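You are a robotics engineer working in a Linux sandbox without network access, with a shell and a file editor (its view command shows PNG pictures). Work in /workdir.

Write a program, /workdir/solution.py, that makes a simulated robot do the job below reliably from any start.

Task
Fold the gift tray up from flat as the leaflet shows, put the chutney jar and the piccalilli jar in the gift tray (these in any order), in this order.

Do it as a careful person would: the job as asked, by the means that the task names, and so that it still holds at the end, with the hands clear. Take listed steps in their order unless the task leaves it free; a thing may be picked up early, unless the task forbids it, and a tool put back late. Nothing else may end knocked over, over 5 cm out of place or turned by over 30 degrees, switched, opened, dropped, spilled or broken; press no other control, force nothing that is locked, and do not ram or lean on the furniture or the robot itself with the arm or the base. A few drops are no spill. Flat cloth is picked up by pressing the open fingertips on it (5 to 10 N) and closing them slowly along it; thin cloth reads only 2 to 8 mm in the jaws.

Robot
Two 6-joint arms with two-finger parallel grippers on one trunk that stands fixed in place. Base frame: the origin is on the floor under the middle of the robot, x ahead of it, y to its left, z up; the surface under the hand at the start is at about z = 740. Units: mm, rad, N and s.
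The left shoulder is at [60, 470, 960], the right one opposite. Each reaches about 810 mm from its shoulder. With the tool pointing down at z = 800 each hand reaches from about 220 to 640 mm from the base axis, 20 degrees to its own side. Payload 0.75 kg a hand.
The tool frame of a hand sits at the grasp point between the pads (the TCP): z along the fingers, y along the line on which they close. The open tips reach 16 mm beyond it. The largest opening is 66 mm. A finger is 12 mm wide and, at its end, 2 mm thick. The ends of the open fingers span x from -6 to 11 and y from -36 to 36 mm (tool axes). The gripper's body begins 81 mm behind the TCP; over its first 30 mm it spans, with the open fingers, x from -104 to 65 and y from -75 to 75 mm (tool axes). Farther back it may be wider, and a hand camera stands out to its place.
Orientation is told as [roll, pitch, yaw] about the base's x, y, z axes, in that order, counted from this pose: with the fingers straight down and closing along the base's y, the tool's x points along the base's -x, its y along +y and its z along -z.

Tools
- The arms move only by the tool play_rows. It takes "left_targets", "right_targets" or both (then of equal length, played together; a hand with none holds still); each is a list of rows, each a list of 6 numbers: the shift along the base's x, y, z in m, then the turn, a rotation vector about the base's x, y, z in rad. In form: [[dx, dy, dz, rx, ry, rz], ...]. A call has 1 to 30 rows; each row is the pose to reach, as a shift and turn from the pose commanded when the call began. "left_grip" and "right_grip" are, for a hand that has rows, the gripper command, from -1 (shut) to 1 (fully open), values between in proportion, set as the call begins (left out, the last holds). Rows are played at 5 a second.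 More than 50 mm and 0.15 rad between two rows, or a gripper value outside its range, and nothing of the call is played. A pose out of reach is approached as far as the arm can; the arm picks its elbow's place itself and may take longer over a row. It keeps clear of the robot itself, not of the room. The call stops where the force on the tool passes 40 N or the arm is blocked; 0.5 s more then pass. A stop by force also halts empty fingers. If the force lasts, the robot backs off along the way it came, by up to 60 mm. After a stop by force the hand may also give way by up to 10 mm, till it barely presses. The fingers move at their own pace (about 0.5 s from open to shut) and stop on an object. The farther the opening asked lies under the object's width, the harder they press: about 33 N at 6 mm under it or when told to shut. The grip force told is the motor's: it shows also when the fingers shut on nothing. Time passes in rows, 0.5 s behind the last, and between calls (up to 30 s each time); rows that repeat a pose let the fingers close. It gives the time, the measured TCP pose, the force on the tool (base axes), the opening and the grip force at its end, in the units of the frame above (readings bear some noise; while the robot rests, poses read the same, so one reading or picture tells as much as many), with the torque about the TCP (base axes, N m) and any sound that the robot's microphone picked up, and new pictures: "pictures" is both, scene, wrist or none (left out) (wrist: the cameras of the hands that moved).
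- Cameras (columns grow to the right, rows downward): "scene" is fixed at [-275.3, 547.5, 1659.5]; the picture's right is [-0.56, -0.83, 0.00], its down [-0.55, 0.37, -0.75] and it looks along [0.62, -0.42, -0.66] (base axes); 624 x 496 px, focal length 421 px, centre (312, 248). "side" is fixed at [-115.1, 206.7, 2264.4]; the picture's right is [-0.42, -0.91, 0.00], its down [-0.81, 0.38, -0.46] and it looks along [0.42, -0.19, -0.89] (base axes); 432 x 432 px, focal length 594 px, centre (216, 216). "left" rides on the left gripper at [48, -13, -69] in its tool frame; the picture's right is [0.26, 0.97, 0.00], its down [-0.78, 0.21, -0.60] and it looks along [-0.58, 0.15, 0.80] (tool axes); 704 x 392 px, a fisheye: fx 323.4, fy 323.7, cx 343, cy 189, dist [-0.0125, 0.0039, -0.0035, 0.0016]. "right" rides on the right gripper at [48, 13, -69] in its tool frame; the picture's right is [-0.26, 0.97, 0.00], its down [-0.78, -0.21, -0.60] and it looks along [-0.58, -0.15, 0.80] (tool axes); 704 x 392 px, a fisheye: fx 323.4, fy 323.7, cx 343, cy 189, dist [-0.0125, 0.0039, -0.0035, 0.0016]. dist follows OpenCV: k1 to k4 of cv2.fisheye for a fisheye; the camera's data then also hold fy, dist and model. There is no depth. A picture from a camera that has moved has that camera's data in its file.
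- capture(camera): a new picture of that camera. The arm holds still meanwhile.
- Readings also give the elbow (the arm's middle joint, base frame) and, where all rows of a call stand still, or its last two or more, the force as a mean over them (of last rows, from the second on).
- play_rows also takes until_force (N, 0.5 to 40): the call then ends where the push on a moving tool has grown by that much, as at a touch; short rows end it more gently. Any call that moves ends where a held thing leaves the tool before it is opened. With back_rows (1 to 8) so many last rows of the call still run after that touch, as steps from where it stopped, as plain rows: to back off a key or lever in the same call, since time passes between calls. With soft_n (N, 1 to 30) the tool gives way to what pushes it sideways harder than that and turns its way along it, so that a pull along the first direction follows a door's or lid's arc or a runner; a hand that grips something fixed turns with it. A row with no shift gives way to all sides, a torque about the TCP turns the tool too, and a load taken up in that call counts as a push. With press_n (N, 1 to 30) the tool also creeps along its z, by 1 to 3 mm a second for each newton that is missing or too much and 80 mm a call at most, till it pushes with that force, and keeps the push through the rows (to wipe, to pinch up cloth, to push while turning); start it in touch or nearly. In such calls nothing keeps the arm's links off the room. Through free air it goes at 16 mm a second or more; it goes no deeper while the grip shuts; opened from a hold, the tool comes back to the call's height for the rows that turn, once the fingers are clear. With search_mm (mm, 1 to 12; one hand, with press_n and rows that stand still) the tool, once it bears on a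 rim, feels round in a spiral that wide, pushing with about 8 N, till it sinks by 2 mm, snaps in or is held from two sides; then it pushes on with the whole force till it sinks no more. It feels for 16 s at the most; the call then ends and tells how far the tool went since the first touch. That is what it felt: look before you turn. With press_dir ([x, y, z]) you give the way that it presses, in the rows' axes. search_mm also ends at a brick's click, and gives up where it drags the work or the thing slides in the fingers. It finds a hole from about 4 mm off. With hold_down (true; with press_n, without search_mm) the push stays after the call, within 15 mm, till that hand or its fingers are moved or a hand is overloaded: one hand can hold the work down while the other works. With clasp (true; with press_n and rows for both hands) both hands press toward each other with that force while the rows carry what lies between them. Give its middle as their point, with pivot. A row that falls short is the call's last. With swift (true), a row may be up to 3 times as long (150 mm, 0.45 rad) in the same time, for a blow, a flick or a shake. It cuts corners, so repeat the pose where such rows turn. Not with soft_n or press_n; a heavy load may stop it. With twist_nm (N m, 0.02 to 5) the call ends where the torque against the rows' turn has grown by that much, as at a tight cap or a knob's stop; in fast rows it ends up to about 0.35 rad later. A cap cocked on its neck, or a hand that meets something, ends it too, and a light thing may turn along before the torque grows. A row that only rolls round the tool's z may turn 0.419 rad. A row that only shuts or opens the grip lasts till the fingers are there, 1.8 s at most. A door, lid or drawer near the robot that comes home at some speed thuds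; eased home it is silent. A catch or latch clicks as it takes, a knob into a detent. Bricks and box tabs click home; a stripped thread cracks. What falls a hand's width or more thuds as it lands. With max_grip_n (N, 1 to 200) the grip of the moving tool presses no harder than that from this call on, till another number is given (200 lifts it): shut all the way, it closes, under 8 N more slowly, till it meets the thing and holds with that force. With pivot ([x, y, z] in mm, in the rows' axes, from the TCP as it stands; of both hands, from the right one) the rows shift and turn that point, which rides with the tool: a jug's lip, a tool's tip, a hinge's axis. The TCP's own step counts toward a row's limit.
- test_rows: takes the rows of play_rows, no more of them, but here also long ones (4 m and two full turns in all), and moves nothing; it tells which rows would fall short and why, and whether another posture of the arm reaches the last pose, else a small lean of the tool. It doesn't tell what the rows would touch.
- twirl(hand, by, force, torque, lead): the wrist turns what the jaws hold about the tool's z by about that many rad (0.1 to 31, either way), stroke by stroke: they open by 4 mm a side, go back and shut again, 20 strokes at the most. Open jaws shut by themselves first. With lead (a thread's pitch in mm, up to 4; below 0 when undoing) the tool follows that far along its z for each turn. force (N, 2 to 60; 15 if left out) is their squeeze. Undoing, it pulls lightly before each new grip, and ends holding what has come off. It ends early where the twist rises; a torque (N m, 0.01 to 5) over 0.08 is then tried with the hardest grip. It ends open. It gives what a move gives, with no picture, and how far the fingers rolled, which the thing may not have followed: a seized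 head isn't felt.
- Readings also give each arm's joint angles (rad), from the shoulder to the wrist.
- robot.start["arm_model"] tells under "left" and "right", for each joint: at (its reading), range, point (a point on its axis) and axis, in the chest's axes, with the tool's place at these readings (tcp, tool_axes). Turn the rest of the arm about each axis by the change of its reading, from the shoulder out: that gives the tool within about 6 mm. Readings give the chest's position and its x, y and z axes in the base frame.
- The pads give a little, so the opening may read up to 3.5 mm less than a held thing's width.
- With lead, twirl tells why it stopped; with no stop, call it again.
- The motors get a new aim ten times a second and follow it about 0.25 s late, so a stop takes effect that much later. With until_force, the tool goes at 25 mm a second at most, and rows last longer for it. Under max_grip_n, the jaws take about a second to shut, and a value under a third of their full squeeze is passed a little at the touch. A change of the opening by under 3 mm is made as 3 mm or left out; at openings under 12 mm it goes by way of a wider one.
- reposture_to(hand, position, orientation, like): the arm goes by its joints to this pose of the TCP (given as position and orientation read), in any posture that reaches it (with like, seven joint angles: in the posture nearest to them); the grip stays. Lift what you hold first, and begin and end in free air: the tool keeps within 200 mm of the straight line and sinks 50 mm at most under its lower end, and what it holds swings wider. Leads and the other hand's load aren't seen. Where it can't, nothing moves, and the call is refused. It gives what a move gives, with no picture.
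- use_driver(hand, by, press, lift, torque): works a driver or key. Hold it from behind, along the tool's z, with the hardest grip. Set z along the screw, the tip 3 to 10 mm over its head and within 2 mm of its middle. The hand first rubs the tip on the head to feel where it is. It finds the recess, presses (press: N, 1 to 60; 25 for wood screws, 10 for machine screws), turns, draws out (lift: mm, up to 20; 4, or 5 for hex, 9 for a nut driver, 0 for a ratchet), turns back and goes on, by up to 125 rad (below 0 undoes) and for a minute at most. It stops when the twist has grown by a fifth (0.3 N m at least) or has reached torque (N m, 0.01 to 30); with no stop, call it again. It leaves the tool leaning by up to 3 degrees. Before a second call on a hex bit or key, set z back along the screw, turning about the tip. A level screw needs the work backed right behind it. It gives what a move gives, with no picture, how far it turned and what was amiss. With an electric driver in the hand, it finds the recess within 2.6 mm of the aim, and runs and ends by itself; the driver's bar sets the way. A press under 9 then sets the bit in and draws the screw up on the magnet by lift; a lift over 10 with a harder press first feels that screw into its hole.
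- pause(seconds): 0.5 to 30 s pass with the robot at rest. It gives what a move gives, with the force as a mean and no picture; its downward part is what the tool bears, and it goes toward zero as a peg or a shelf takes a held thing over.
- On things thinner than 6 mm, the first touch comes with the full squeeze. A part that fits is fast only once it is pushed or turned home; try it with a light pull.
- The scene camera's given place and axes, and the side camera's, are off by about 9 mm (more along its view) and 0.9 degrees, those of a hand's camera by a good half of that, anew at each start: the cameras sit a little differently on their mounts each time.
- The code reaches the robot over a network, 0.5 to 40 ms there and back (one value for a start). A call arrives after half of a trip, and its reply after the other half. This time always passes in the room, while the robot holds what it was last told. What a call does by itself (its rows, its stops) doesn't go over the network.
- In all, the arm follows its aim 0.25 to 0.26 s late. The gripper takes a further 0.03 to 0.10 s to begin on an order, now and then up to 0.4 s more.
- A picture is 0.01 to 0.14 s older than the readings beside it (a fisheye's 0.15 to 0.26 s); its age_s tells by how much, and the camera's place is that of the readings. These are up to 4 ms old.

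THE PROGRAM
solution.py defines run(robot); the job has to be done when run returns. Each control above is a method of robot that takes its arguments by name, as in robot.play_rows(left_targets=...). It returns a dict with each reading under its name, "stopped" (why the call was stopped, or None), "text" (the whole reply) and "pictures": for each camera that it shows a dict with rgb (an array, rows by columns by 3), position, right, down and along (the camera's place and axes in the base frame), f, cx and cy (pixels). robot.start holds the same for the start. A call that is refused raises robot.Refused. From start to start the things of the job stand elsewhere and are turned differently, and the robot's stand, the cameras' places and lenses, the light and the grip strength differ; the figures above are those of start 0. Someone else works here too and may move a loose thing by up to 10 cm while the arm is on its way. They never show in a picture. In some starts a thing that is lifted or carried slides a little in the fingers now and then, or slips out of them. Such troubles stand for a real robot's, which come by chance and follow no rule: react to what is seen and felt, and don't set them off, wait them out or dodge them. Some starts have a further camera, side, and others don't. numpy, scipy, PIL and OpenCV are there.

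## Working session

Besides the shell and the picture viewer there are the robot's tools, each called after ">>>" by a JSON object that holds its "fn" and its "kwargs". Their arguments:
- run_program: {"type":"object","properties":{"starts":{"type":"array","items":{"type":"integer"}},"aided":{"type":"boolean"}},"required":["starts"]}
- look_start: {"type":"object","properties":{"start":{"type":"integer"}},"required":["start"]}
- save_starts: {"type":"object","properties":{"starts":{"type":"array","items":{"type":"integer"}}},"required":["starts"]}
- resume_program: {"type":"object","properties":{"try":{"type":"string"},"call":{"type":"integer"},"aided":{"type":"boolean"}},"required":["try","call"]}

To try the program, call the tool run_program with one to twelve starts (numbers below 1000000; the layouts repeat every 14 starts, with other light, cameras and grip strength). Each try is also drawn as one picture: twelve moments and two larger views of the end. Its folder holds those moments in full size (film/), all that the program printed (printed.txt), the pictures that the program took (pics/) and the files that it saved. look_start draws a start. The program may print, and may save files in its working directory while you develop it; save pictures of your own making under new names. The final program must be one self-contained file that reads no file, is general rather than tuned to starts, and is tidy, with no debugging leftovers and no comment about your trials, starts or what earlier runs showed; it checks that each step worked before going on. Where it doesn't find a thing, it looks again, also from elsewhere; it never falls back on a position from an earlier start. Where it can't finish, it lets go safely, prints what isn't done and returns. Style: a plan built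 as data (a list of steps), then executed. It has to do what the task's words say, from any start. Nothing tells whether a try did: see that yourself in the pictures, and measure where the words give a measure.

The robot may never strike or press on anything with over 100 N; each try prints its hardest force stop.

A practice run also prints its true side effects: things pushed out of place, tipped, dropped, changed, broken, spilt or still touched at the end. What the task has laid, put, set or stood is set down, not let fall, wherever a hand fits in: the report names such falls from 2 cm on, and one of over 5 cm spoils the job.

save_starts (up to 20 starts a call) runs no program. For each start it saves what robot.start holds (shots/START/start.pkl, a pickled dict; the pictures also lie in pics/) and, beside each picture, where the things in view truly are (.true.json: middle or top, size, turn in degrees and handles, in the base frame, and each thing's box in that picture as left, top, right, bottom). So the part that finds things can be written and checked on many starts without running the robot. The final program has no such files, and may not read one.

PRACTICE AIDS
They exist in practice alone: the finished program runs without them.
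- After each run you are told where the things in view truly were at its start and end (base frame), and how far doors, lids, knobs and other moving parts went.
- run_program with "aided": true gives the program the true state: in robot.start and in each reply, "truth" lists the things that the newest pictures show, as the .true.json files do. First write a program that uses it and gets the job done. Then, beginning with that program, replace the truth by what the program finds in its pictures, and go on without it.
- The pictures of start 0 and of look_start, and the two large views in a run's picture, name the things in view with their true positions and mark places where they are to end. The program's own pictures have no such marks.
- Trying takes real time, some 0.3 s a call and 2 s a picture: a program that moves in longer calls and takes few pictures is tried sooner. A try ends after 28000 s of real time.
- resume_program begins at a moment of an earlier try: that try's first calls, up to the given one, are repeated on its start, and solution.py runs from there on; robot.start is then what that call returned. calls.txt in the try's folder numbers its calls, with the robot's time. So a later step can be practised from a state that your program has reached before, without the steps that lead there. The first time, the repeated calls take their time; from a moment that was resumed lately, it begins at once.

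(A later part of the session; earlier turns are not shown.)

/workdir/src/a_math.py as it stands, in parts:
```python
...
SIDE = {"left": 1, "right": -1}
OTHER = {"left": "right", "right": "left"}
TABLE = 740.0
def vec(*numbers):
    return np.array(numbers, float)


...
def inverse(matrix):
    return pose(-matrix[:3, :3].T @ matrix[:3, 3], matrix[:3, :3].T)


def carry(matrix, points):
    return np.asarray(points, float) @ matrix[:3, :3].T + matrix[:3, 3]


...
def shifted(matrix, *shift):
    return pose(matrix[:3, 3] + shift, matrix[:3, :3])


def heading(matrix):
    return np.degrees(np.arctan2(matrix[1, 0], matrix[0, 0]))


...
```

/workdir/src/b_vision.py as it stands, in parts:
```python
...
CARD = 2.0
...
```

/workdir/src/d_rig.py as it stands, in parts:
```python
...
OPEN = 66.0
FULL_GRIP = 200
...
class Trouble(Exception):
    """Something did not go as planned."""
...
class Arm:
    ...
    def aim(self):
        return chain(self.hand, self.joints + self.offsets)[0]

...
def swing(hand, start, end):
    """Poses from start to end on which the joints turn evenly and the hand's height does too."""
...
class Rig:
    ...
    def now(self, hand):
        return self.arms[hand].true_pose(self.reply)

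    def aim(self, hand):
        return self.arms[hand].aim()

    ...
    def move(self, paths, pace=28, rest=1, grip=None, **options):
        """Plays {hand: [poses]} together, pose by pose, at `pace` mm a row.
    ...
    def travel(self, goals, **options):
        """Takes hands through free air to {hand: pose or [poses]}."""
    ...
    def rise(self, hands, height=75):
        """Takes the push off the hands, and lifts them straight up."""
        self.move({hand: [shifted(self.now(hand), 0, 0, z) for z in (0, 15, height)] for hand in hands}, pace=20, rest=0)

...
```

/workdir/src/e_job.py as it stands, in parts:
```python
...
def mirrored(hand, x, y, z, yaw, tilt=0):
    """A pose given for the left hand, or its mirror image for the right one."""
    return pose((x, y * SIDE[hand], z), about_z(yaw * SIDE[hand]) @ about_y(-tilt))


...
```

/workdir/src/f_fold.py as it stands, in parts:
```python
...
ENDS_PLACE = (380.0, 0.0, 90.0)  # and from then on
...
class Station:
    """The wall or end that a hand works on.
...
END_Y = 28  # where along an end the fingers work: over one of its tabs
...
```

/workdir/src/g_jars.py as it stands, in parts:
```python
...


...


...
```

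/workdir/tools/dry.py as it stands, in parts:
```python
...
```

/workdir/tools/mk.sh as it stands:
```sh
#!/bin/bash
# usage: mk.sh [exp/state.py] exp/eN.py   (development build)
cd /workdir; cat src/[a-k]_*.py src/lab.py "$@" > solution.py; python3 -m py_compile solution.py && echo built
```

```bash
PARKING = ((430, 420), (510, 420), (350, 430))  # to either side
SURE_LID = 0.42
GRASP_HEIGHT = 16.0  # of the fingertips over a jar's foot


def search_jars(job, known):
    """Looks around till the jars that are not among the known places are found; returns their places."""
    rig, found = job.rig, []
    for lookout in JAR_LOOKOUTS:
        rig.travel({hand: mirrored(hand, *lookout) for hand in HANDS}, grip=BOTH_OPEN, pictures="wrist")
        lids = [lid for hand in HANDS for lid in find_lids(rig.view(hand), *TABLE_AREA, 2.5)]
        for x, y, score in sorted(lids, key=lambda lid: -lid[2]):
            if score > SURE_LID and all(np.linalg.norm(other - (x, y)) > 35 for other in known + found):
                found.append(vec(x, y))
        if len(known + found) >= 2:
            return found[:2 - len(known)]
    raise Trouble("a jar is not in sight")


def find_jars(job):
    job.jars = sorted(search_jars(job, []), key=lambda place: -place[1])


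def lid_near(job, hand, place, within, others):
    """The place of the lid that the hand's camera sees near that place, or None."""
    lids = find_lids(job.rig.view(hand), place - within, place + within, 1.5 if within < 80 else 2.0)
    return next((vec(x, y) for x, y, score in lids
                 if score > SURE_LID and all(np.linalg.norm(other - (x, y)) > 25 for other in others)), None)


def at_jar(place, yaw, tilt, lift=0.0):
    return fingertip_at((*place, TABLE + GRASP_HEIGHT + lift), about_z(yaw) @ about_y(-tilt))


def choose_grasp(job, place, others):
    """The hand, yaw and tilt that reach a jar most upright and clear of the things around it."""
    hand = "left" if place[1] > 0 else "right"
    away = np.degrees(np.arctan2(*(place - shoulder(hand)[:2])[::-1]))

    def ease(choice):
        margin = min(reach_margin(hand, at_jar(place, *choice, lift)) for lift in (0, 100))
        points = gripper_points(at_jar(place, *choice), OPEN)
        room = [np.maximum(points[:, 0] - PLATFORM[0], points[:, 2] - PLATFORM[1]).min()]
        room += [np.maximum(np.linalg.norm(points[:, :2] - other, axis=1) - JAR_RADIUS,
                            points[:, 2] - TABLE - JAR_HEIGHT).min() for other in others]
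        x, y, z = np.abs(carry(inverse(job.card), points)).T
        if job.angles["wall", 1] > 45:
            room.append(np.maximum(np.abs(np.maximum(x - 83, y - WALL_HINGE)), z - 54).min())
        return 5 * min(margin, 12) + 3 * min(*room, 15) - choice[1] - 0.1 * abs(choice[0] - away)

    return hand, *max(product(away + np.arange(-90, 91, 15), (0, 12, 24, 36)), key=ease)


def approach_jar(job, number):
    """Brings an open hand over the jar, following it if it has been moved. Returns the hand, yaw and tilt."""
    rig, others = job.rig, [place for index, place in enumerate(job.jars) if index != number]
    for _ in range(4):
        place = job.jars[number]
        hand, yaw, tilt = choose_grasp(job, place, others)
        hover = at_jar(place, yaw, tilt, 85)
        goals = {hand: [shifted(rig.aim(hand), 0, 0, max(0, hover[2, 3] - rig.aim(hand)[2, 3])), hover]}
        if rig.aim(OTHER[hand])[1, 3] * SIDE[hand] > place[1] * SIDE[hand] - 300:
            goals[OTHER[hand]] = mirrored(OTHER[hand], 380, 330, 930, -60)
        rig.travel(goals, grip={hand: OPEN}, max_grip_n=FULL_GRIP)
        seen = lid_near(job, hand, place, 60, others)
        if seen is not None and np.linalg.norm(seen - place) < 15:
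            job.jars[number] = seen
            return hand, yaw, tilt
        job.jars[number] = search_jars(job, others)[0] if seen is None else seen
    raise Trouble("the jar does not stay where it is seen")


def move_jar(job, number, goal, lift, floor=0.0, goal_yaw=None):
    """Takes the jar, carries it `lift` mm over the table and sets it down at the goal."""
    rig = job.rig
    hand, yaw, tilt = approach_jar(job, number)
    place = job.jars[number]
    if goal_yaw is None:
        goal_yaw = np.degrees(np.arctan2(*(goal - shoulder(hand)[:2])[::-1]))
    rig.move({hand: [at_jar(place, yaw, tilt, 50), at_jar(place, yaw, tilt)]}, pace=14, rest=2)
    rig.grip(hand, 0, 20, rest=6)
    try:
        if rig.opening(hand) < 34:
            raise Trouble("the fingers shut on nothing")
        rig.move({hand: [at_jar(place, yaw, tilt, lift)]}, pace=12, rest=0)
        rig.move({hand: [at_jar(goal, goal_yaw, tilt, lift)]}, pace=18, rest=1)
        rig.move({hand: [at_jar(goal, goal_yaw, tilt, floor + min(lift, 15))]}, pace=14, rest=0)
        rig.move({hand: [at_jar(goal, goal_yaw, tilt, floor - 3)]}, pace=4, rest=2)
    finally:
        job.jars[number] = carry(rig.now(hand), vec(-3, 0, -16))[:2]
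    rig.grip(hand, 58, rest=3)
    rig.rise([hand], 85)
    rig.grip(hand, OPEN, rest=1)
    seen = lid_near(job, hand, goal, 40, [])
    if seen is None:
        raise Trouble("the jar is not seen where it was set down")
    job.jars[number] = seen


def jar_is_handy(job, number):
    """Whether the jar is out of the way of the blank and of the folding hands, and in easy reach."""
    place = job.jars[number]
    way = np.linspace(job.card[:2, 3], WALLS_PLACE[:2], 9)
    hand = "left" if place[1] > 0 else "right"
    return (np.linalg.norm(way - place, axis=1).min() > 260
            and (abs(place[0] - ENDS_PLACE[0]) > 135 or abs(place[1]) > 395)
            and np.linalg.norm(place - shoulder(hand)[:2]) < 570)


def park_jar(job, number):
    side = np.sign(job.jars[number][1])
    spots = sorted((vec(x, y * side) for x, y in PARKING), key=lambda spot: np.linalg.norm(spot - job.jars[number]))
    move_jar(job, number, next(spot for spot in spots if np.linalg.norm(spot - job.jars[1 - number]) > 75), 8)


def pack_jar(job, number):
    """Sets the jar in the half of the tray that is free, with the jaws closing across the tray."""
    hand = "left" if job.jars[number][1] > 0 else "right"
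    station = Station(job, hand, "end")
    x = 36 * station.sign
    if jar_in_tray(job, 1 - number):
        x = -np.sign(carry(inverse(job.card), (*job.jars[1 - number], 0))[0]) * 36
    goal_yaw = wrap(heading(job.card) + station.facing + 180)
    move_jar(job, number, carry(job.card, (x, 0, 0))[:2], 78, CARD, goal_yaw)


def jar_in_tray(job, number):
    x, y, _ = carry(inverse(job.card), (*job.jars[number], TABLE))
    return abs(x) < 64 and abs(y) < 38
E
cat > src/h_plan.py <<'E'


# ----------------------------------------------------------------------------
# The plan
# ----------------------------------------------------------------------------

# A step's action is repeated, `tries` times at most, till `done` holds. Both get the job and
# the step's `given` values. With a `place`, the tray is first brought back there if it has strayed.
Step = namedtuple("Step", "title action done given place tries", defaults=((), None, 3))


def for_both_hands(title, action, done, *given, **more):
    return [Step(f"{title} on the {hand}", action, done, (hand, *given), **more) for hand in ("right", "left")]


def for_both_jars(title, action, done, **more):
    return [Step(title.format(name), action, done, (number,), **more) for number, name in enumerate(("left", "right"))]


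PLAN = [
    Step("find the flat tray", survey, lambda job: job.card is not None),
    Step("find the jars", find_jars, lambda job: len(job.jars) == 2, tries=2),
    *for_both_jars("clear the {} jar out of the way", park_jar, jar_is_handy, tries=4),
    Step("slide the flat tray between the hands", bring_tray, in_place, (WALLS_PLACE,), tries=7),
    *for_both_hands("lift the edge of the long wall", crack_crease, edge_lifted, "wall", place=WALLS_PLACE, tries=8),
    *for_both_hands("raise the long wall", raise_wall, wall_stands, place=WALLS_PLACE),
    Step("turn the tray's ends to the hands", bring_tray, in_place, (ENDS_PLACE,), tries=4),
    *for_both_hands("lift the edge of the flap", crack_crease, edge_lifted, "flap", place=ENDS_PLACE, tries=8),
    *for_both_hands("fold in the ears", fold_ears, lambda job, hand: not open_ears(job, hand), place=ENDS_PLACE),
    Step("square the long walls", square_walls, lambda job, hand: walls_square(job), ("left",), ENDS_PLACE),
    *for_both_hands("lift the end", lift_end, end_lifted, place=ENDS_PLACE),
    *for_both_hands("roll over and lock the end", close_end, end_closed, place=ENDS_PLACE),
    *for_both_jars("put the {} jar in the tray", pack_jar, jar_in_tray, place=ENDS_PLACE, tries=4),
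]


def let_go(job):
    """Sets down a jar that is still held, eases the jaws and draws both hands back along their fingers."""
    rig = job.rig
    for hand in HANDS:
        here = rig.now(hand)
        if here[2, 3] > TABLE + 130:
            continue
        rig.grip(hand, min(rig.opening(hand) + 10, OPEN))
        back = here @ pose((0, 0, 40))
        rig.move({hand: [back, shifted(back, 0, 0, max(0, TABLE + 130 - back[2, 3]))]}, pace=15, rest=0)


def attempt(job, action, *given):
    """Tries an action once, then looks at the tray."""
    try:
        action(job, *given)
    except Trouble as trouble:
        print(f"  {trouble}")
        let_go(job)
    if job.card is not None:
        job.inspect()


def carry_out(job, step):
    for _ in range(step.tries):
        if step.done(job, *step.given):
            return True
        print(step.title)
        for _ in range(3):
            if step.place and not in_place(job, step.place, 22, 12):
                attempt(job, bring_tray, step.place)
        attempt(job, step.action, *step.given)
    return step.done(job, *step.given)


def run(robot):
    job, left = Job(robot), list(PLAN)
    try:
        while left and carry_out(job, left[0]):
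            left.pop(0)
    except (Trouble, robot.Refused) as trouble:
        print(f"  {trouble}")
        with suppress(Trouble, robot.Refused):
            let_go(job)
    print("Not done: " + "; ".join(step.title for step in left) if left else "The tray is folded and holds both jars.")
E
sed -i 's/^from functools import cached_property/from collections import namedtuple\nfrom contextlib import suppress\nfrom functools import cached_property/' src/a_math.py
cat > src/lab.py <<'E'

# ---- development harness (not part of the final program) ----
import pickle, base64, traceback, builtins, time as _time
np.set_printoptions(precision=1, suppress=True, linewidth=220)
Rx, Ry, Rz = about_x, about_y, about_z
LOG, MARKS, OUT = [], [], []
def say(*a): OUT.append(' '.join(str(x) for x in a))
def print(*a): say('P:', *a)
class Spy:
    def __init__(s, robot, n): s.robot, s.n, s.start, s.Refused, s.job, s.T, s.fresh = robot, n, robot.start, robot.Refused, None, {}, {}
    def __getattr__(s, name):
        f = getattr(s.robot, name)
        def call(**kw):
            r = f(**kw); s.n += 1
            if name != 'capture': s.fresh = {}
            new = {t['name'].replace('gift tray ', ''): t for t in r.get('truth') or []} if r.get('pictures') else {}
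            s.T.update(new); s.fresh.update(new)
            if r.get('heard'): say('   heard', s.n, r['heard'])
            keep = {k: v for k, v in r.items() if k != 'pictures'}
            keep['pictures'] = {c: {**p, 'rgb': cv2.imencode('.png', np.asarray(p['rgb']))[1]} for c, p in (r.get('pictures') or {}).items()}
            LOG.append(dict(n=s.n, name=name, kw=kw, r=keep, state=snapshot(s.job), line=len(OUT)))
            return r
        return call
def snapshot(job):
    return pickle.dumps(({k: v for k, v in job.__dict__.items() if k != 'rig'}, {h: a.__dict__ for h, a in job.rig.arms.items()},
                         {k: v for k, v in job.rig.reply.items() if k not in ('pictures', 'truth', 'arm_model')}))
def mark(job, tag):
    MARKS.append((tag, job.rig.robot.n, snapshot(job))); say('##', tag, 'call', job.rig.robot.n, 't=%.0f' % job.rig.reply['time'])
_Job = Job
def Job(robot):
    R = globals().get('RESUME')
    spy = Spy(robot, R[1] if R else 0); job = _Job(spy); spy.job = job
    if R:
        a, b, c = pickle.loads(base64.b64decode(R[2])); job.__dict__.update(a); job.rig.reply = c
        for h in HANDS: job.rig.arms[h].__dict__.update(b[h])
    return job
SHORT = {'front wall': 'W-', 'back wall': 'W+', 'left front ear': 'e--', 'left back ear': 'e-+', 'right front ear': 'e+-', 'right back ear': 'e++',
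         'left outer wall': 'E-', 'right outer wall': 'E+', 'left wall top': 'T-', 'right wall top': 'T+', 'left inner wall': 'F-', 'right inner wall': 'F+'}
def true_state(job):
    """truth in the job's frame: (card pose, angles)"""
    T = job.rig.robot.T; g = T['gift tray']; P = on_table(g['centre'][0], g['centre'][1], g['yaw'])
    if not hasattr(job, 'flip'):
        job.flip = 1 if abs(wrap(heading(job.card) - g['yaw'])) < 90 else -1
        job.bridge = job.card @ inverse(P @ pose((0, 0, 0), Rz(90 - 90 * job.flip)))
    sg = {'+': job.flip, '-': -job.flip}; kinds = {'W': 'wall', 'e': 'ear', 'E': 'end', 'T': 'top', 'F': 'flap'}
    angles = {(kinds[k[0]], *[sg[c] for c in k[1:]]): T[n]['now'] for n, k in SHORT.items() if n in T}
    return job.bridge @ P @ pose((0, 0, 0), Rz(90 - 90 * job.flip)), angles
def short(n): return {'wall': 'W', 'ear': 'e', 'end': 'E', 'top': 'T', 'flap': 'F'}[n[0]] + ''.join('+' if v > 0 else '-' for v in n[1:])
def brief(angles, est=None):
    return ' '.join('%s=%.0f%s' % (short(n), a, '(%+.0f)' % (est[n] - a) if est and abs(est[n] - a) > 2.5 else '') for n, a in sorted(angles.items()) if abs(a) > 1.5 or est and abs(est[n] - a) > 2.5)
def peek(job, tag=''):
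    spy = job.rig.robot; spy.capture(camera='scene')
    if 'gift tray' not in spy.T: return
    P, A = true_state(job)
    say('   T', spy.n, tag, P[:2, 3], '%.0f' % heading(P), brief(A)); return P, A
_look, _Fit, FITS = _Job.look, Fit, []
def Fit(*a, **k): FITS[:] = [_Fit(*a, **k)]; return FITS[0]
Fit._outline = _Fit._outline
def look(job, hands):
    ok = _look(job, hands); f = FITS[0]; spy = job.rig.robot; head = '   L%d %s %s %d %.2f' % (spy.n, ''.join(h[0] for h in hands), 'ok' if ok else 'FAIL', f.count, f.share)
    if 'gift tray' in spy.T:
        P, A = true_state(job); d = unnudge(inverse(P) @ f.card)[[0, 1, 5]] * (1, 1, 57.3)
        say(head, '(%.0f %.0f %.0f)' % (*P[:2, 3], heading(P)), 'err', d, brief(A, job.angles) if len(hands) > 1 or not ok else '')
    else: say(head, '(%.0f %.0f %.0f)' % (*job.card[:2, 3], heading(job.card)), brief(job.angles) if len(hands) > 1 else '')
    return ok
_Job.look = look
_solve = solve_offsets
def solve_offsets(s, c):
    r = _solve(s, c); say('   offsets', len(s), 'misfit %.2f' % r[2]); return r
_find = find_lids
def find_lids(view, *a, **k):
    r = _find(view, *a, **k); J = [t['centre'] for n, t in SPY[0].fresh.items() if n.endswith(' jar')]
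    say('   lids%d' % SPY[0].n, *['(%.0f %.0f %.2f%s)' % (*l, ''.join(' err %.0f %.0f' % (l[0] - c[0], l[1] - c[1]) for c in J if np.hypot(l[0] - c[0], l[1] - c[1]) < 30)) for l in r if l[2] > .25], 'true', *['%.0f,%.0f,%.0f' % tuple(c) for c in J]); return r
SPY = []
_carry_out = carry_out
def carry_out(job, step):
    SPY[:] = [job.rig.robot]; i = [s.title for s in PLAN].index(step.title); R = globals().get('RESUME')
    if R and i < int(R[0]): return True
    if i >= globals().get('STOP', 99): return False
    if i == 1: job.card is None or 'gift tray' not in job.rig.robot.T or true_state(job)
    mark(job, str(i)); return _carry_out(job, step)
_run = run
def run(robot):
    try: _run(robot)
    except Exception: say(traceback.format_exc())
    finally:
        builtins.print(OUT[-1].strip().split('\n')[-1][:90])
        pickle.dump((LOG, MARKS), open('log.pkl', 'wb')); open('out.txt', 'w').write('\n'.join(OUT) + '\n')
def hand_gap(A, wa, B, wb):
    best = 1e9
    for (P, w, Q, v) in ((A, wa, B, wb), (B, wb, A, wa)):
        p = carry(inverse(Q), gripper_points(P, w))[:, None]
        best = min(best, np.linalg.norm(np.maximum(np.maximum(BODY_BOXES[:, 0] - p, p - BODY_BOXES[:, 1]), 0), axis=-1).min())
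    return min(best, np.linalg.norm(gripper_points(A, wa)[-56:, None] - gripper_points(B, wb)[None, -56:], axis=-1).min())
_move = Rig.move
def _checked(self, paths, *a, **kw):
    n = max(map(len, paths.values())); w = {h: (kw.get('grip') or {}).get(h, self.opening(h)) for h in HANDS}
    at = lambda h, i: paths[h][min(i, len(paths[h]) - 1)] if h in paths else self.aim(h)
    g = min(hand_gap(at('left', i), w['left'], at('right', i), w['right']) for i in range(n))
    if g < 12: say('  !! hands %.0f mm apart in call' % g, self.robot.n + 1)
    return _move(self, paths, *a, **kw)
Rig.move = _checked
E
cat > tools/dry.py <<'E'
# dry run of solution.py (dev build) on a kinematic fake robot with ideal vision: dry.py [layout ...] [-v]
import sys,pickle,os
src=open('/workdir/solution.py').read(); os.chdir('/tmp'); exec(src)
LAY={0:((451,-65,98),(680,243),(333,-403)),1:((417,4,-123),(358,240),(450,-316)),2:((474,33,91),(283,237),(439,-322)),3:((434,49,111),(289,323),(427,-315)),4:((349,-135,5),(310,237),(361,-379)),5:((403,-1,113),(331,268),(459,-294)),6:((372,-61,-24),(451,257),(547,-341)),7:((424,90,113),(506,296),(370,-298)),8:((422,-53,-137),(514,411),(378,-318)),9:((444,-152,81),(536,233),(327,-512)),10:((372,-108,-106),(372,233),(422,-309)),11:((401,-32,16),(456,213),(236,-280)),12:((429,-76,133),(446,249),(391,-287)),13:((499,17,-71),(514,251),(313,-286))}
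LOW=[]
class Fake:
    Refused=RuntimeError
    def __init__(s):
        s.t=0; s.P={'left':pose((359,675,1020)),'right':pose((315,-161,1075))}; s.w={'left':66,'right':66}; s.heard=None; s.start=s.rep()
    def rep(s):
        r=dict(time=s.t,stopped=None,text='',pictures={},heard=s.heard); s.heard=None
        for h in HANDS: r.update({h+'_position':list(s.P[h][:3,3]),h+'_orientation':list(Rotation.from_matrix(s.P[h][:3,:3]).as_euler('xyz')),h+'_contact_force':[0,0,0],h+'_ft_torque':[0,0,0],h+'_gripper_width':s.w[h],h+'_grasp_force':0})
        return r
    def play_rows(s,**k):
        for h in HANDS:
            if h+'_targets' in k:
                R=np.array(k[h+'_targets']); assert len(R)<=30; prev=np.zeros(6)
                for r in R:
                    assert np.linalg.norm(r[:3]-prev[:3])<.05 and np.linalg.norm(rotvec(turn(r[3:])@turn(prev[3:]).T))<.15,('row too long',h); prev=r
                    p=gripper_points(pose(s.P[h][:3,3]+r[:3]*1000,turn(r[3:])@s.P[h][:3,:3]),s.w[h]); LOW.append((len(MARKS)-1,p[p[:,2]<795]))
                    if np.maximum(p[:,0]-190,p[:,2]-833).min()<8: say('  !! platform',h,len(MARKS)-1)
                    if p[-56:,2].min()<715 or p[:-56,2].min()<750: say('  !! table',h,len(MARKS)-1)
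                s.P[h]=pose(s.P[h][:3,3]+R[-1,:3]*1000,turn(R[-1,3:])@s.P[h][:3,:3])
                if h+'_grip' in k: s.w[h]=(k[h+'_grip']+1)*33
                if k.get('max_grip_n')==10: s.w[h]=59
                if k.get('max_grip_n')==20: s.w[h]=41
                if k.get('max_grip_n')==5: s.heard='click, click'
        s.t+=len(R)*.2+.5; return s.rep()
    def pause(s,seconds): s.t+=seconds; return s.rep()
    def capture(s,camera): return s.rep()
def _survey(job):
    job.rig.travel({h:mirrored(h,*LOOKOUTS[1]) for h in HANDS}); job.card=on_table(*lay[0])
    for a in job.rig.arms.values(): a.droop*=0
PLAN[0]=PLAN[0]._replace(action=_survey); Arm.learn_droop=lambda s,r:None
def _look(job,hands):
    for n,a in job.angles.items():
        if n in job.doubts and n[0]=='wall' and a==55: job.angles[n]=87
    job.doubts={}; return True
_Job.look=_look
def search_jars(job,known):
    for l in JAR_LOOKOUTS: job.rig.travel({h:mirrored(h,*l) for h in HANDS})
    return [vec(*p) for p in lay[1:]]
def lid_near(job,hand,place,within,others): return place
def peek(*a): pass
_cg=choose_grasp
def choose_grasp(*a): r=_cg(*a); say('  !! grasp',a[1].round(),r[0],round(r[1]),r[2]); return r
for k in [int(a) for a in sys.argv[1:] if a!='-v'] or LAY:
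    lay=LAY[k]; OUT.clear(); MARKS.clear(); LOG.clear(); builtins.print('layout',k,end=' '); run(Fake())
    builtins.print('   ',' | '.join(dict.fromkeys(l.strip() for l in OUT[:-1] if l.startswith(('  !!','Trace','P:   ')) or '-v' in sys.argv)), MARKS[-1][1], 'calls t=%.0f'%LOG[-1]['r']['time'])
    if OUT[-1].startswith('Trace'): builtins.print(OUT[-1][-900:])
P=np.concatenate([p for m,p in LOW if 5<=m<=18 and len(p)])
for y in (200,250,280,310,340,370): q=P[np.abs(P[:,1])>y]; len(q) and builtins.print('|y|>',y,'x',q[:,0].min().round(),q[:,0].max().round())
E
tools/mk.sh && time python3 tools/dry.py 0 9 11 2>&1 | cut -c1-900
```

```text
built
layout 0 P: The tray is folded and holds both jars.
    !! grasp [680. 243.] left -20 24 | !! table left 4 | !! table left 7 | !! table right 8 | !! table left 12 | !! table right 13 | !! table right 14 | !! table left 15 | !! table right 16 | !! table left 17 | !! table right 18 | !! grasp [510. 420.] left -6 0 | !! hands 8 mm apart in call 194 | !! hands 10 mm apart in call 198 | !! hands 10 mm apart in call 199 | !! hands 9 mm apart in call 200 | !! grasp [ 333. -403.] right 14 0 | !! hands 8 mm apart in call 205 | !! hands 10 mm apart in call 209 | !! hands 10 mm apart in call 210 | !! hands 9 mm apart in call 211 200 calls t=524
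layout 9 P: The tray is folded and holds both jars.
    !! table left 4 | !! table left 7 | !! table right 8 | !! table left 12 | !! table right 13 | !! table right 14 | !! table left 15 | !! table right 16 | !! table left 17 | !! table right 18 | !! grasp [536. 233.] left -26 0 | !! hands 8 mm apart in call 183 | !! hands 10 mm apart in call 187 | !! hands 10 mm apart in call 188 | !! hands 9 mm apart in call 189 | !! grasp [ 327. -512.] right -9 0 | !! hands 8 mm apart in call 194 | !! hands 10 mm apart in call 198 | !! hands 10 mm apart in call 199 | !! hands 9 mm apart in call 200 189 calls t=501
layout 11 P: The tray is folded and holds both jars.
    !! grasp [456. 213.] left -33 0 | !! table left 7 | !! table right 8 | !! table left 12 | !! table right 13 | !! table right 14 | !! table left 15 | !! table right 16 | !! table left 17 | !! table right 18 | !! grasp [430. 420.] left -8 0 | !! hands 8 mm apart in call 189 | !! hands 10 mm apart in call 193 | !! hands 10 mm apart in call 194 | !! hands 9 mm apart in call 195 | !! grasp [ 236. -280.] right 2 0 | !! platform right 20 | !! hands 8 mm apart in call 200 | !! hands 10 mm apart in call 204 | !! hands 10 mm apart in call 205 | !! hands 9 mm apart in call 206 195 calls t=506
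|y|> 200 x 272.0 497.0
|y|> 250 x 377.0 439.0
|y|> 280 x 377.0 439.0
|y|> 310 x 386.0 434.0
|y|> 340 x 386.0 430.0bash: git: command not found

real	0m7.468s
user	0m7.243s
sys	0m0.137s
```

```bash
cd /workdir && python3 - <<'E'
s=open('src/g_jars.py').read()
s=s.replace("product(away + np.arange(-90, 91, 15), (0, 12, 24, 36))","product(away + np.arange(-135, 136, 15), (0, 12, -12, 24, 36))")
s=s.replace("- choice[1] - 0.1 *","- abs(choice[1]) - 0.1 *")
s=s.replace('''        goals = {hand: [shifted(rig.aim(hand), 0, 0, max(0, hover[2, 3] - rig.aim(hand)[2, 3])), hover]}
        if rig.aim(OTHER[hand])[1, 3] * SIDE[hand] > place[1] * SIDE[hand] - 300:
            goals[OTHER[hand]] = mirrored(OTHER[hand], 380, 330, 930, -60)
        rig.travel(goals, grip={hand: OPEN}, max_grip_n=FULL_GRIP)
''','''        rig.travel({hand: hover, OTHER[hand]: mirrored(OTHER[hand], 380, 330, 930, -60)},
                   grip={hand: OPEN}, max_grip_n=FULL_GRIP)
''')
i=s.index('def move_jar'); j=s.index('def jar_is_handy')
s=s[:i]+'''def move_jar(job, number, grasp, goal, goal_yaw, lift, floor=0.0):
    """Takes the jar under the hand, carries it `lift` mm over the table and sets it down at the goal."""
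    rig, place, (hand, yaw, tilt) = job.rig, job.jars[number], grasp

    def set_down(where, turned, height):
        rig.move({hand: [at_jar(where, turned, tilt, lift)]}, pace=12, rest=0)
        rig.move({hand: [at_jar(where, turned, tilt, height + min(lift, 15))]}, pace=14, rest=0)
        rig.move({hand: [at_jar(where, turned, tilt, height - 3)]}, pace=4, rest=2)

    rig.move({hand: [at_jar(place, yaw, tilt, 50), at_jar(place, yaw, tilt)]}, pace=14, rest=2)
    if rig.grip(hand, 0, 20, rest=6) < 34:
        raise Trouble("the fingers shut on nothing")
    try:
        rig.move({hand: [at_jar(place, yaw, tilt, lift)]}, pace=12, rest=0)
        rig.move({hand: swing(hand, rig.aim(hand), at_jar(goal, goal_yaw, tilt, lift))}, pace=18)
        set_down(goal, goal_yaw, floor)
    except Slipped:
        job.jars[number] = carry(rig.now(hand), vec(-3, 0, -16))[:2]
        raise
    except Trouble:  # it is still held: back to where it stood
        rig.move({hand: [shifted(rig.now(hand), 0, 0, 10), at_jar(rig.now(hand)[:2, 3], yaw, tilt, lift)]}, pace=12)
        set_down(place, yaw, 0)
        raise
    job.jars[number] = goal
    rig.grip(hand, 58, rest=3)
    rig.rise([hand], 85)
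    rig.grip(hand, OPEN, rest=1)
    seen = lid_near(job, hand, goal, 40, [])
    if seen is None:
        raise Trouble("the jar is not seen where it was set down")
    job.jars[number] = seen


'''+s[j:]
s=s.replace('''(np.linalg.norm(way - place, axis=1).min() > 260
            and (abs(place[0] - ENDS_PLACE[0]) > 135 or abs(place[1]) > 395)''','''(np.linalg.norm(way - place, axis=1).min() > 295
            and (abs(place[0] - ENDS_PLACE[0] - END_Y) > 95 or abs(place[1]) > 398)''')
i=s.index('def park_jar'); j=s.index('def jar_in_tray')
s=s[:i]+'''def park_jar(job, number):
    """Moves the jar, just over the table, to the nearest free spot at its side."""
    grasp = approach_jar(job, number)
    hand, place = grasp[0], job.jars[number]
    spots = [vec(x, y * SIDE[hand]) for x, y in PARKING]
    spot = min((spot for spot in spots if np.linalg.norm(spot - job.jars[1 - number]) > 75),
               key=lambda spot: np.linalg.norm(spot - place))
    move_jar(job, number, grasp, spot, grasp[1], 8)


def pack_jar(job, number):
    """Sets the jar in the half of the tray that is free, with the jaws closing across the tray."""
    grasp = approach_jar(job, number)
    if grasp[2] > 12:  # too far off to be taken upright enough
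        return park_jar(job, number)
    station = Station(job, grasp[0], "end")
    half = station.sign
    if jar_in_tray(job, 1 - number):
        half = -np.sign(carry(inverse(job.card), (*job.jars[1 - number], TABLE))[0])
    move_jar(job, number, grasp, carry(job.card, (36 * half, 0, 0))[:2],
             heading(job.card) + station.facing + 180, 78, CARD)


'''+s[j:]
open('src/g_jars.py','w').write(s)
s=open('src/h_plan.py').read()
s=s.replace('"""Sets down a jar that is still held, eases the jaws and draws both hands back along their fingers."""','"""Eases the jaws of each hand that is down at the work, and draws it back along its fingers."""')
open('src/h_plan.py','w').write(s)
s=open('tools/dry.py').read()
s=s.replace("p[-56:,2].min()<715 or p[:-56,2].min()<750","p[:-56,2].min()<755").replace("for y in (200,250,280,310,340,370)","for y in (200,250,340,350,360,370)")
open('tools/dry.py','w').write(s)
E
tools/mk.sh && time python3 tools/dry.py 2>&1 | cut -c1-420 | sed 's/P: The tray is folded and holds both jars./OK/' | paste - - | head -30
```

```text
built
layout 0 OK	    !! grasp [680. 243.] left -20 24 | !! table right 7 | !! table left 8 | !! grasp [510. 420.] left -6 0 | !! grasp [ 333. -403.] right 14 0 203 calls t=536
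layout 1 OK	    !! grasp [358. 240.] left -38 0 | !! grasp [ 450. -316.] right 22 0 | !! table right 7 | !! table left 8 | !! grasp [350. 430.] left -8 0 | !! grasp [ 430. -420.] right 8 0 215 calls t=547
layout 2 OK	    !! grasp [283. 237.] left -46 0 | !! grasp [ 439. -322.] right 21 0 | !! table right 7 | !! table left 8 | !! grasp [350. 430.] left -8 0 | !! grasp [ 430. -420.] right 8 0 215 calls t=550
layout 3 OK	    !! grasp [ 427. -315.] right 23 0 | !! table right 7 | !! table left 8 | !! grasp [289. 323.] left -33 0 | !! grasp [ 430. -420.] right 8 0 202 calls t=521
layout 4 OK	    !! grasp [310. 237.] left -43 0 | !! grasp [ 361. -379.] right 17 0 | !! table right 7 | !! table left 8 | !! grasp [350. 430.] left -8 0 | !! grasp [ 350. -430.] right 8 0 210 calls t=542
layout 5 OK	    !! grasp [331. 268.] left -37 0 | !! grasp [ 459. -294.] right 24 0 | !! table right 7 | !! table left 8 | !! grasp [350. 430.] left -8 0 | !! grasp [ 430. -420.] right 8 0 215 calls t=548
layout 6 OK	    !! grasp [451. 257.] left -29 0 | !! table right 7 | !! table left 8 | !! grasp [430. 420.] left -8 0 | !! grasp [ 547. -341.] right 15 0 197 calls t=515
layout 7 OK	    !! grasp [506. 296.] left -21 0 | !! grasp [ 370. -298.] right 29 0 | !! table right 7 | !! table left 8 | !! grasp [510. 420.] left -6 0 | !! grasp [ 350. -430.] right 8 0 215 calls t=553
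layout 8 OK	    !! grasp [ 378. -318.] right 26 0 | !! table right 7 | !! table left 8 | !! grasp [514. 411.] left -7 0 | !! grasp [ 430. -420.] right 8 0 198 calls t=519
layout 9 OK	    !! grasp [536. 233.] left -26 0 | !! table right 7 | !! table left 8 | !! grasp [510. 420.] left -6 0 | !! grasp [ 327. -512.] right -9 0 203 calls t=535
layout 10 OK	    !! grasp [372. 233.] left -37 0 | !! grasp [ 422. -309.] right 24 0 | !! table right 7 | !! table left 8 | !! grasp [430. 420.] left -8 0 | !! grasp [ 430. -420.] right 8 0 214 calls t=547
layout 11 OK	    !! grasp [456. 213.] left -33 0 | !! table right 7 | !! table left 8 | !! grasp [430. 420.] left -8 0 | !! grasp [ 236. -280.] right 182 12 197 calls t=516
layout 12 OK	    !! grasp [446. 249.] left -30 0 | !! grasp [ 391. -287.] right 29 0 | !! table right 7 | !! table left 8 | !! grasp [430. 420.] left -8 0 | !! grasp [ 430. -420.] right 8 0 209 calls t=536
layout 13 OK	    !! grasp [514. 251.] left -26 0 | !! grasp [ 313. -286.] right 36 0 | !! table right 7 | !! table left 8 | !! grasp [510. 420.] left -6 0 | !! grasp [ 350. -430.] right 8 0 215 calls t=555
|y|> 200 x 272.0 497.0	|y|> 250 x 377.0 439.0
|y|> 340 x 386.0 430.0	
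real	0m33.193s
user	0m32.815s
sys	0m0.189s
```

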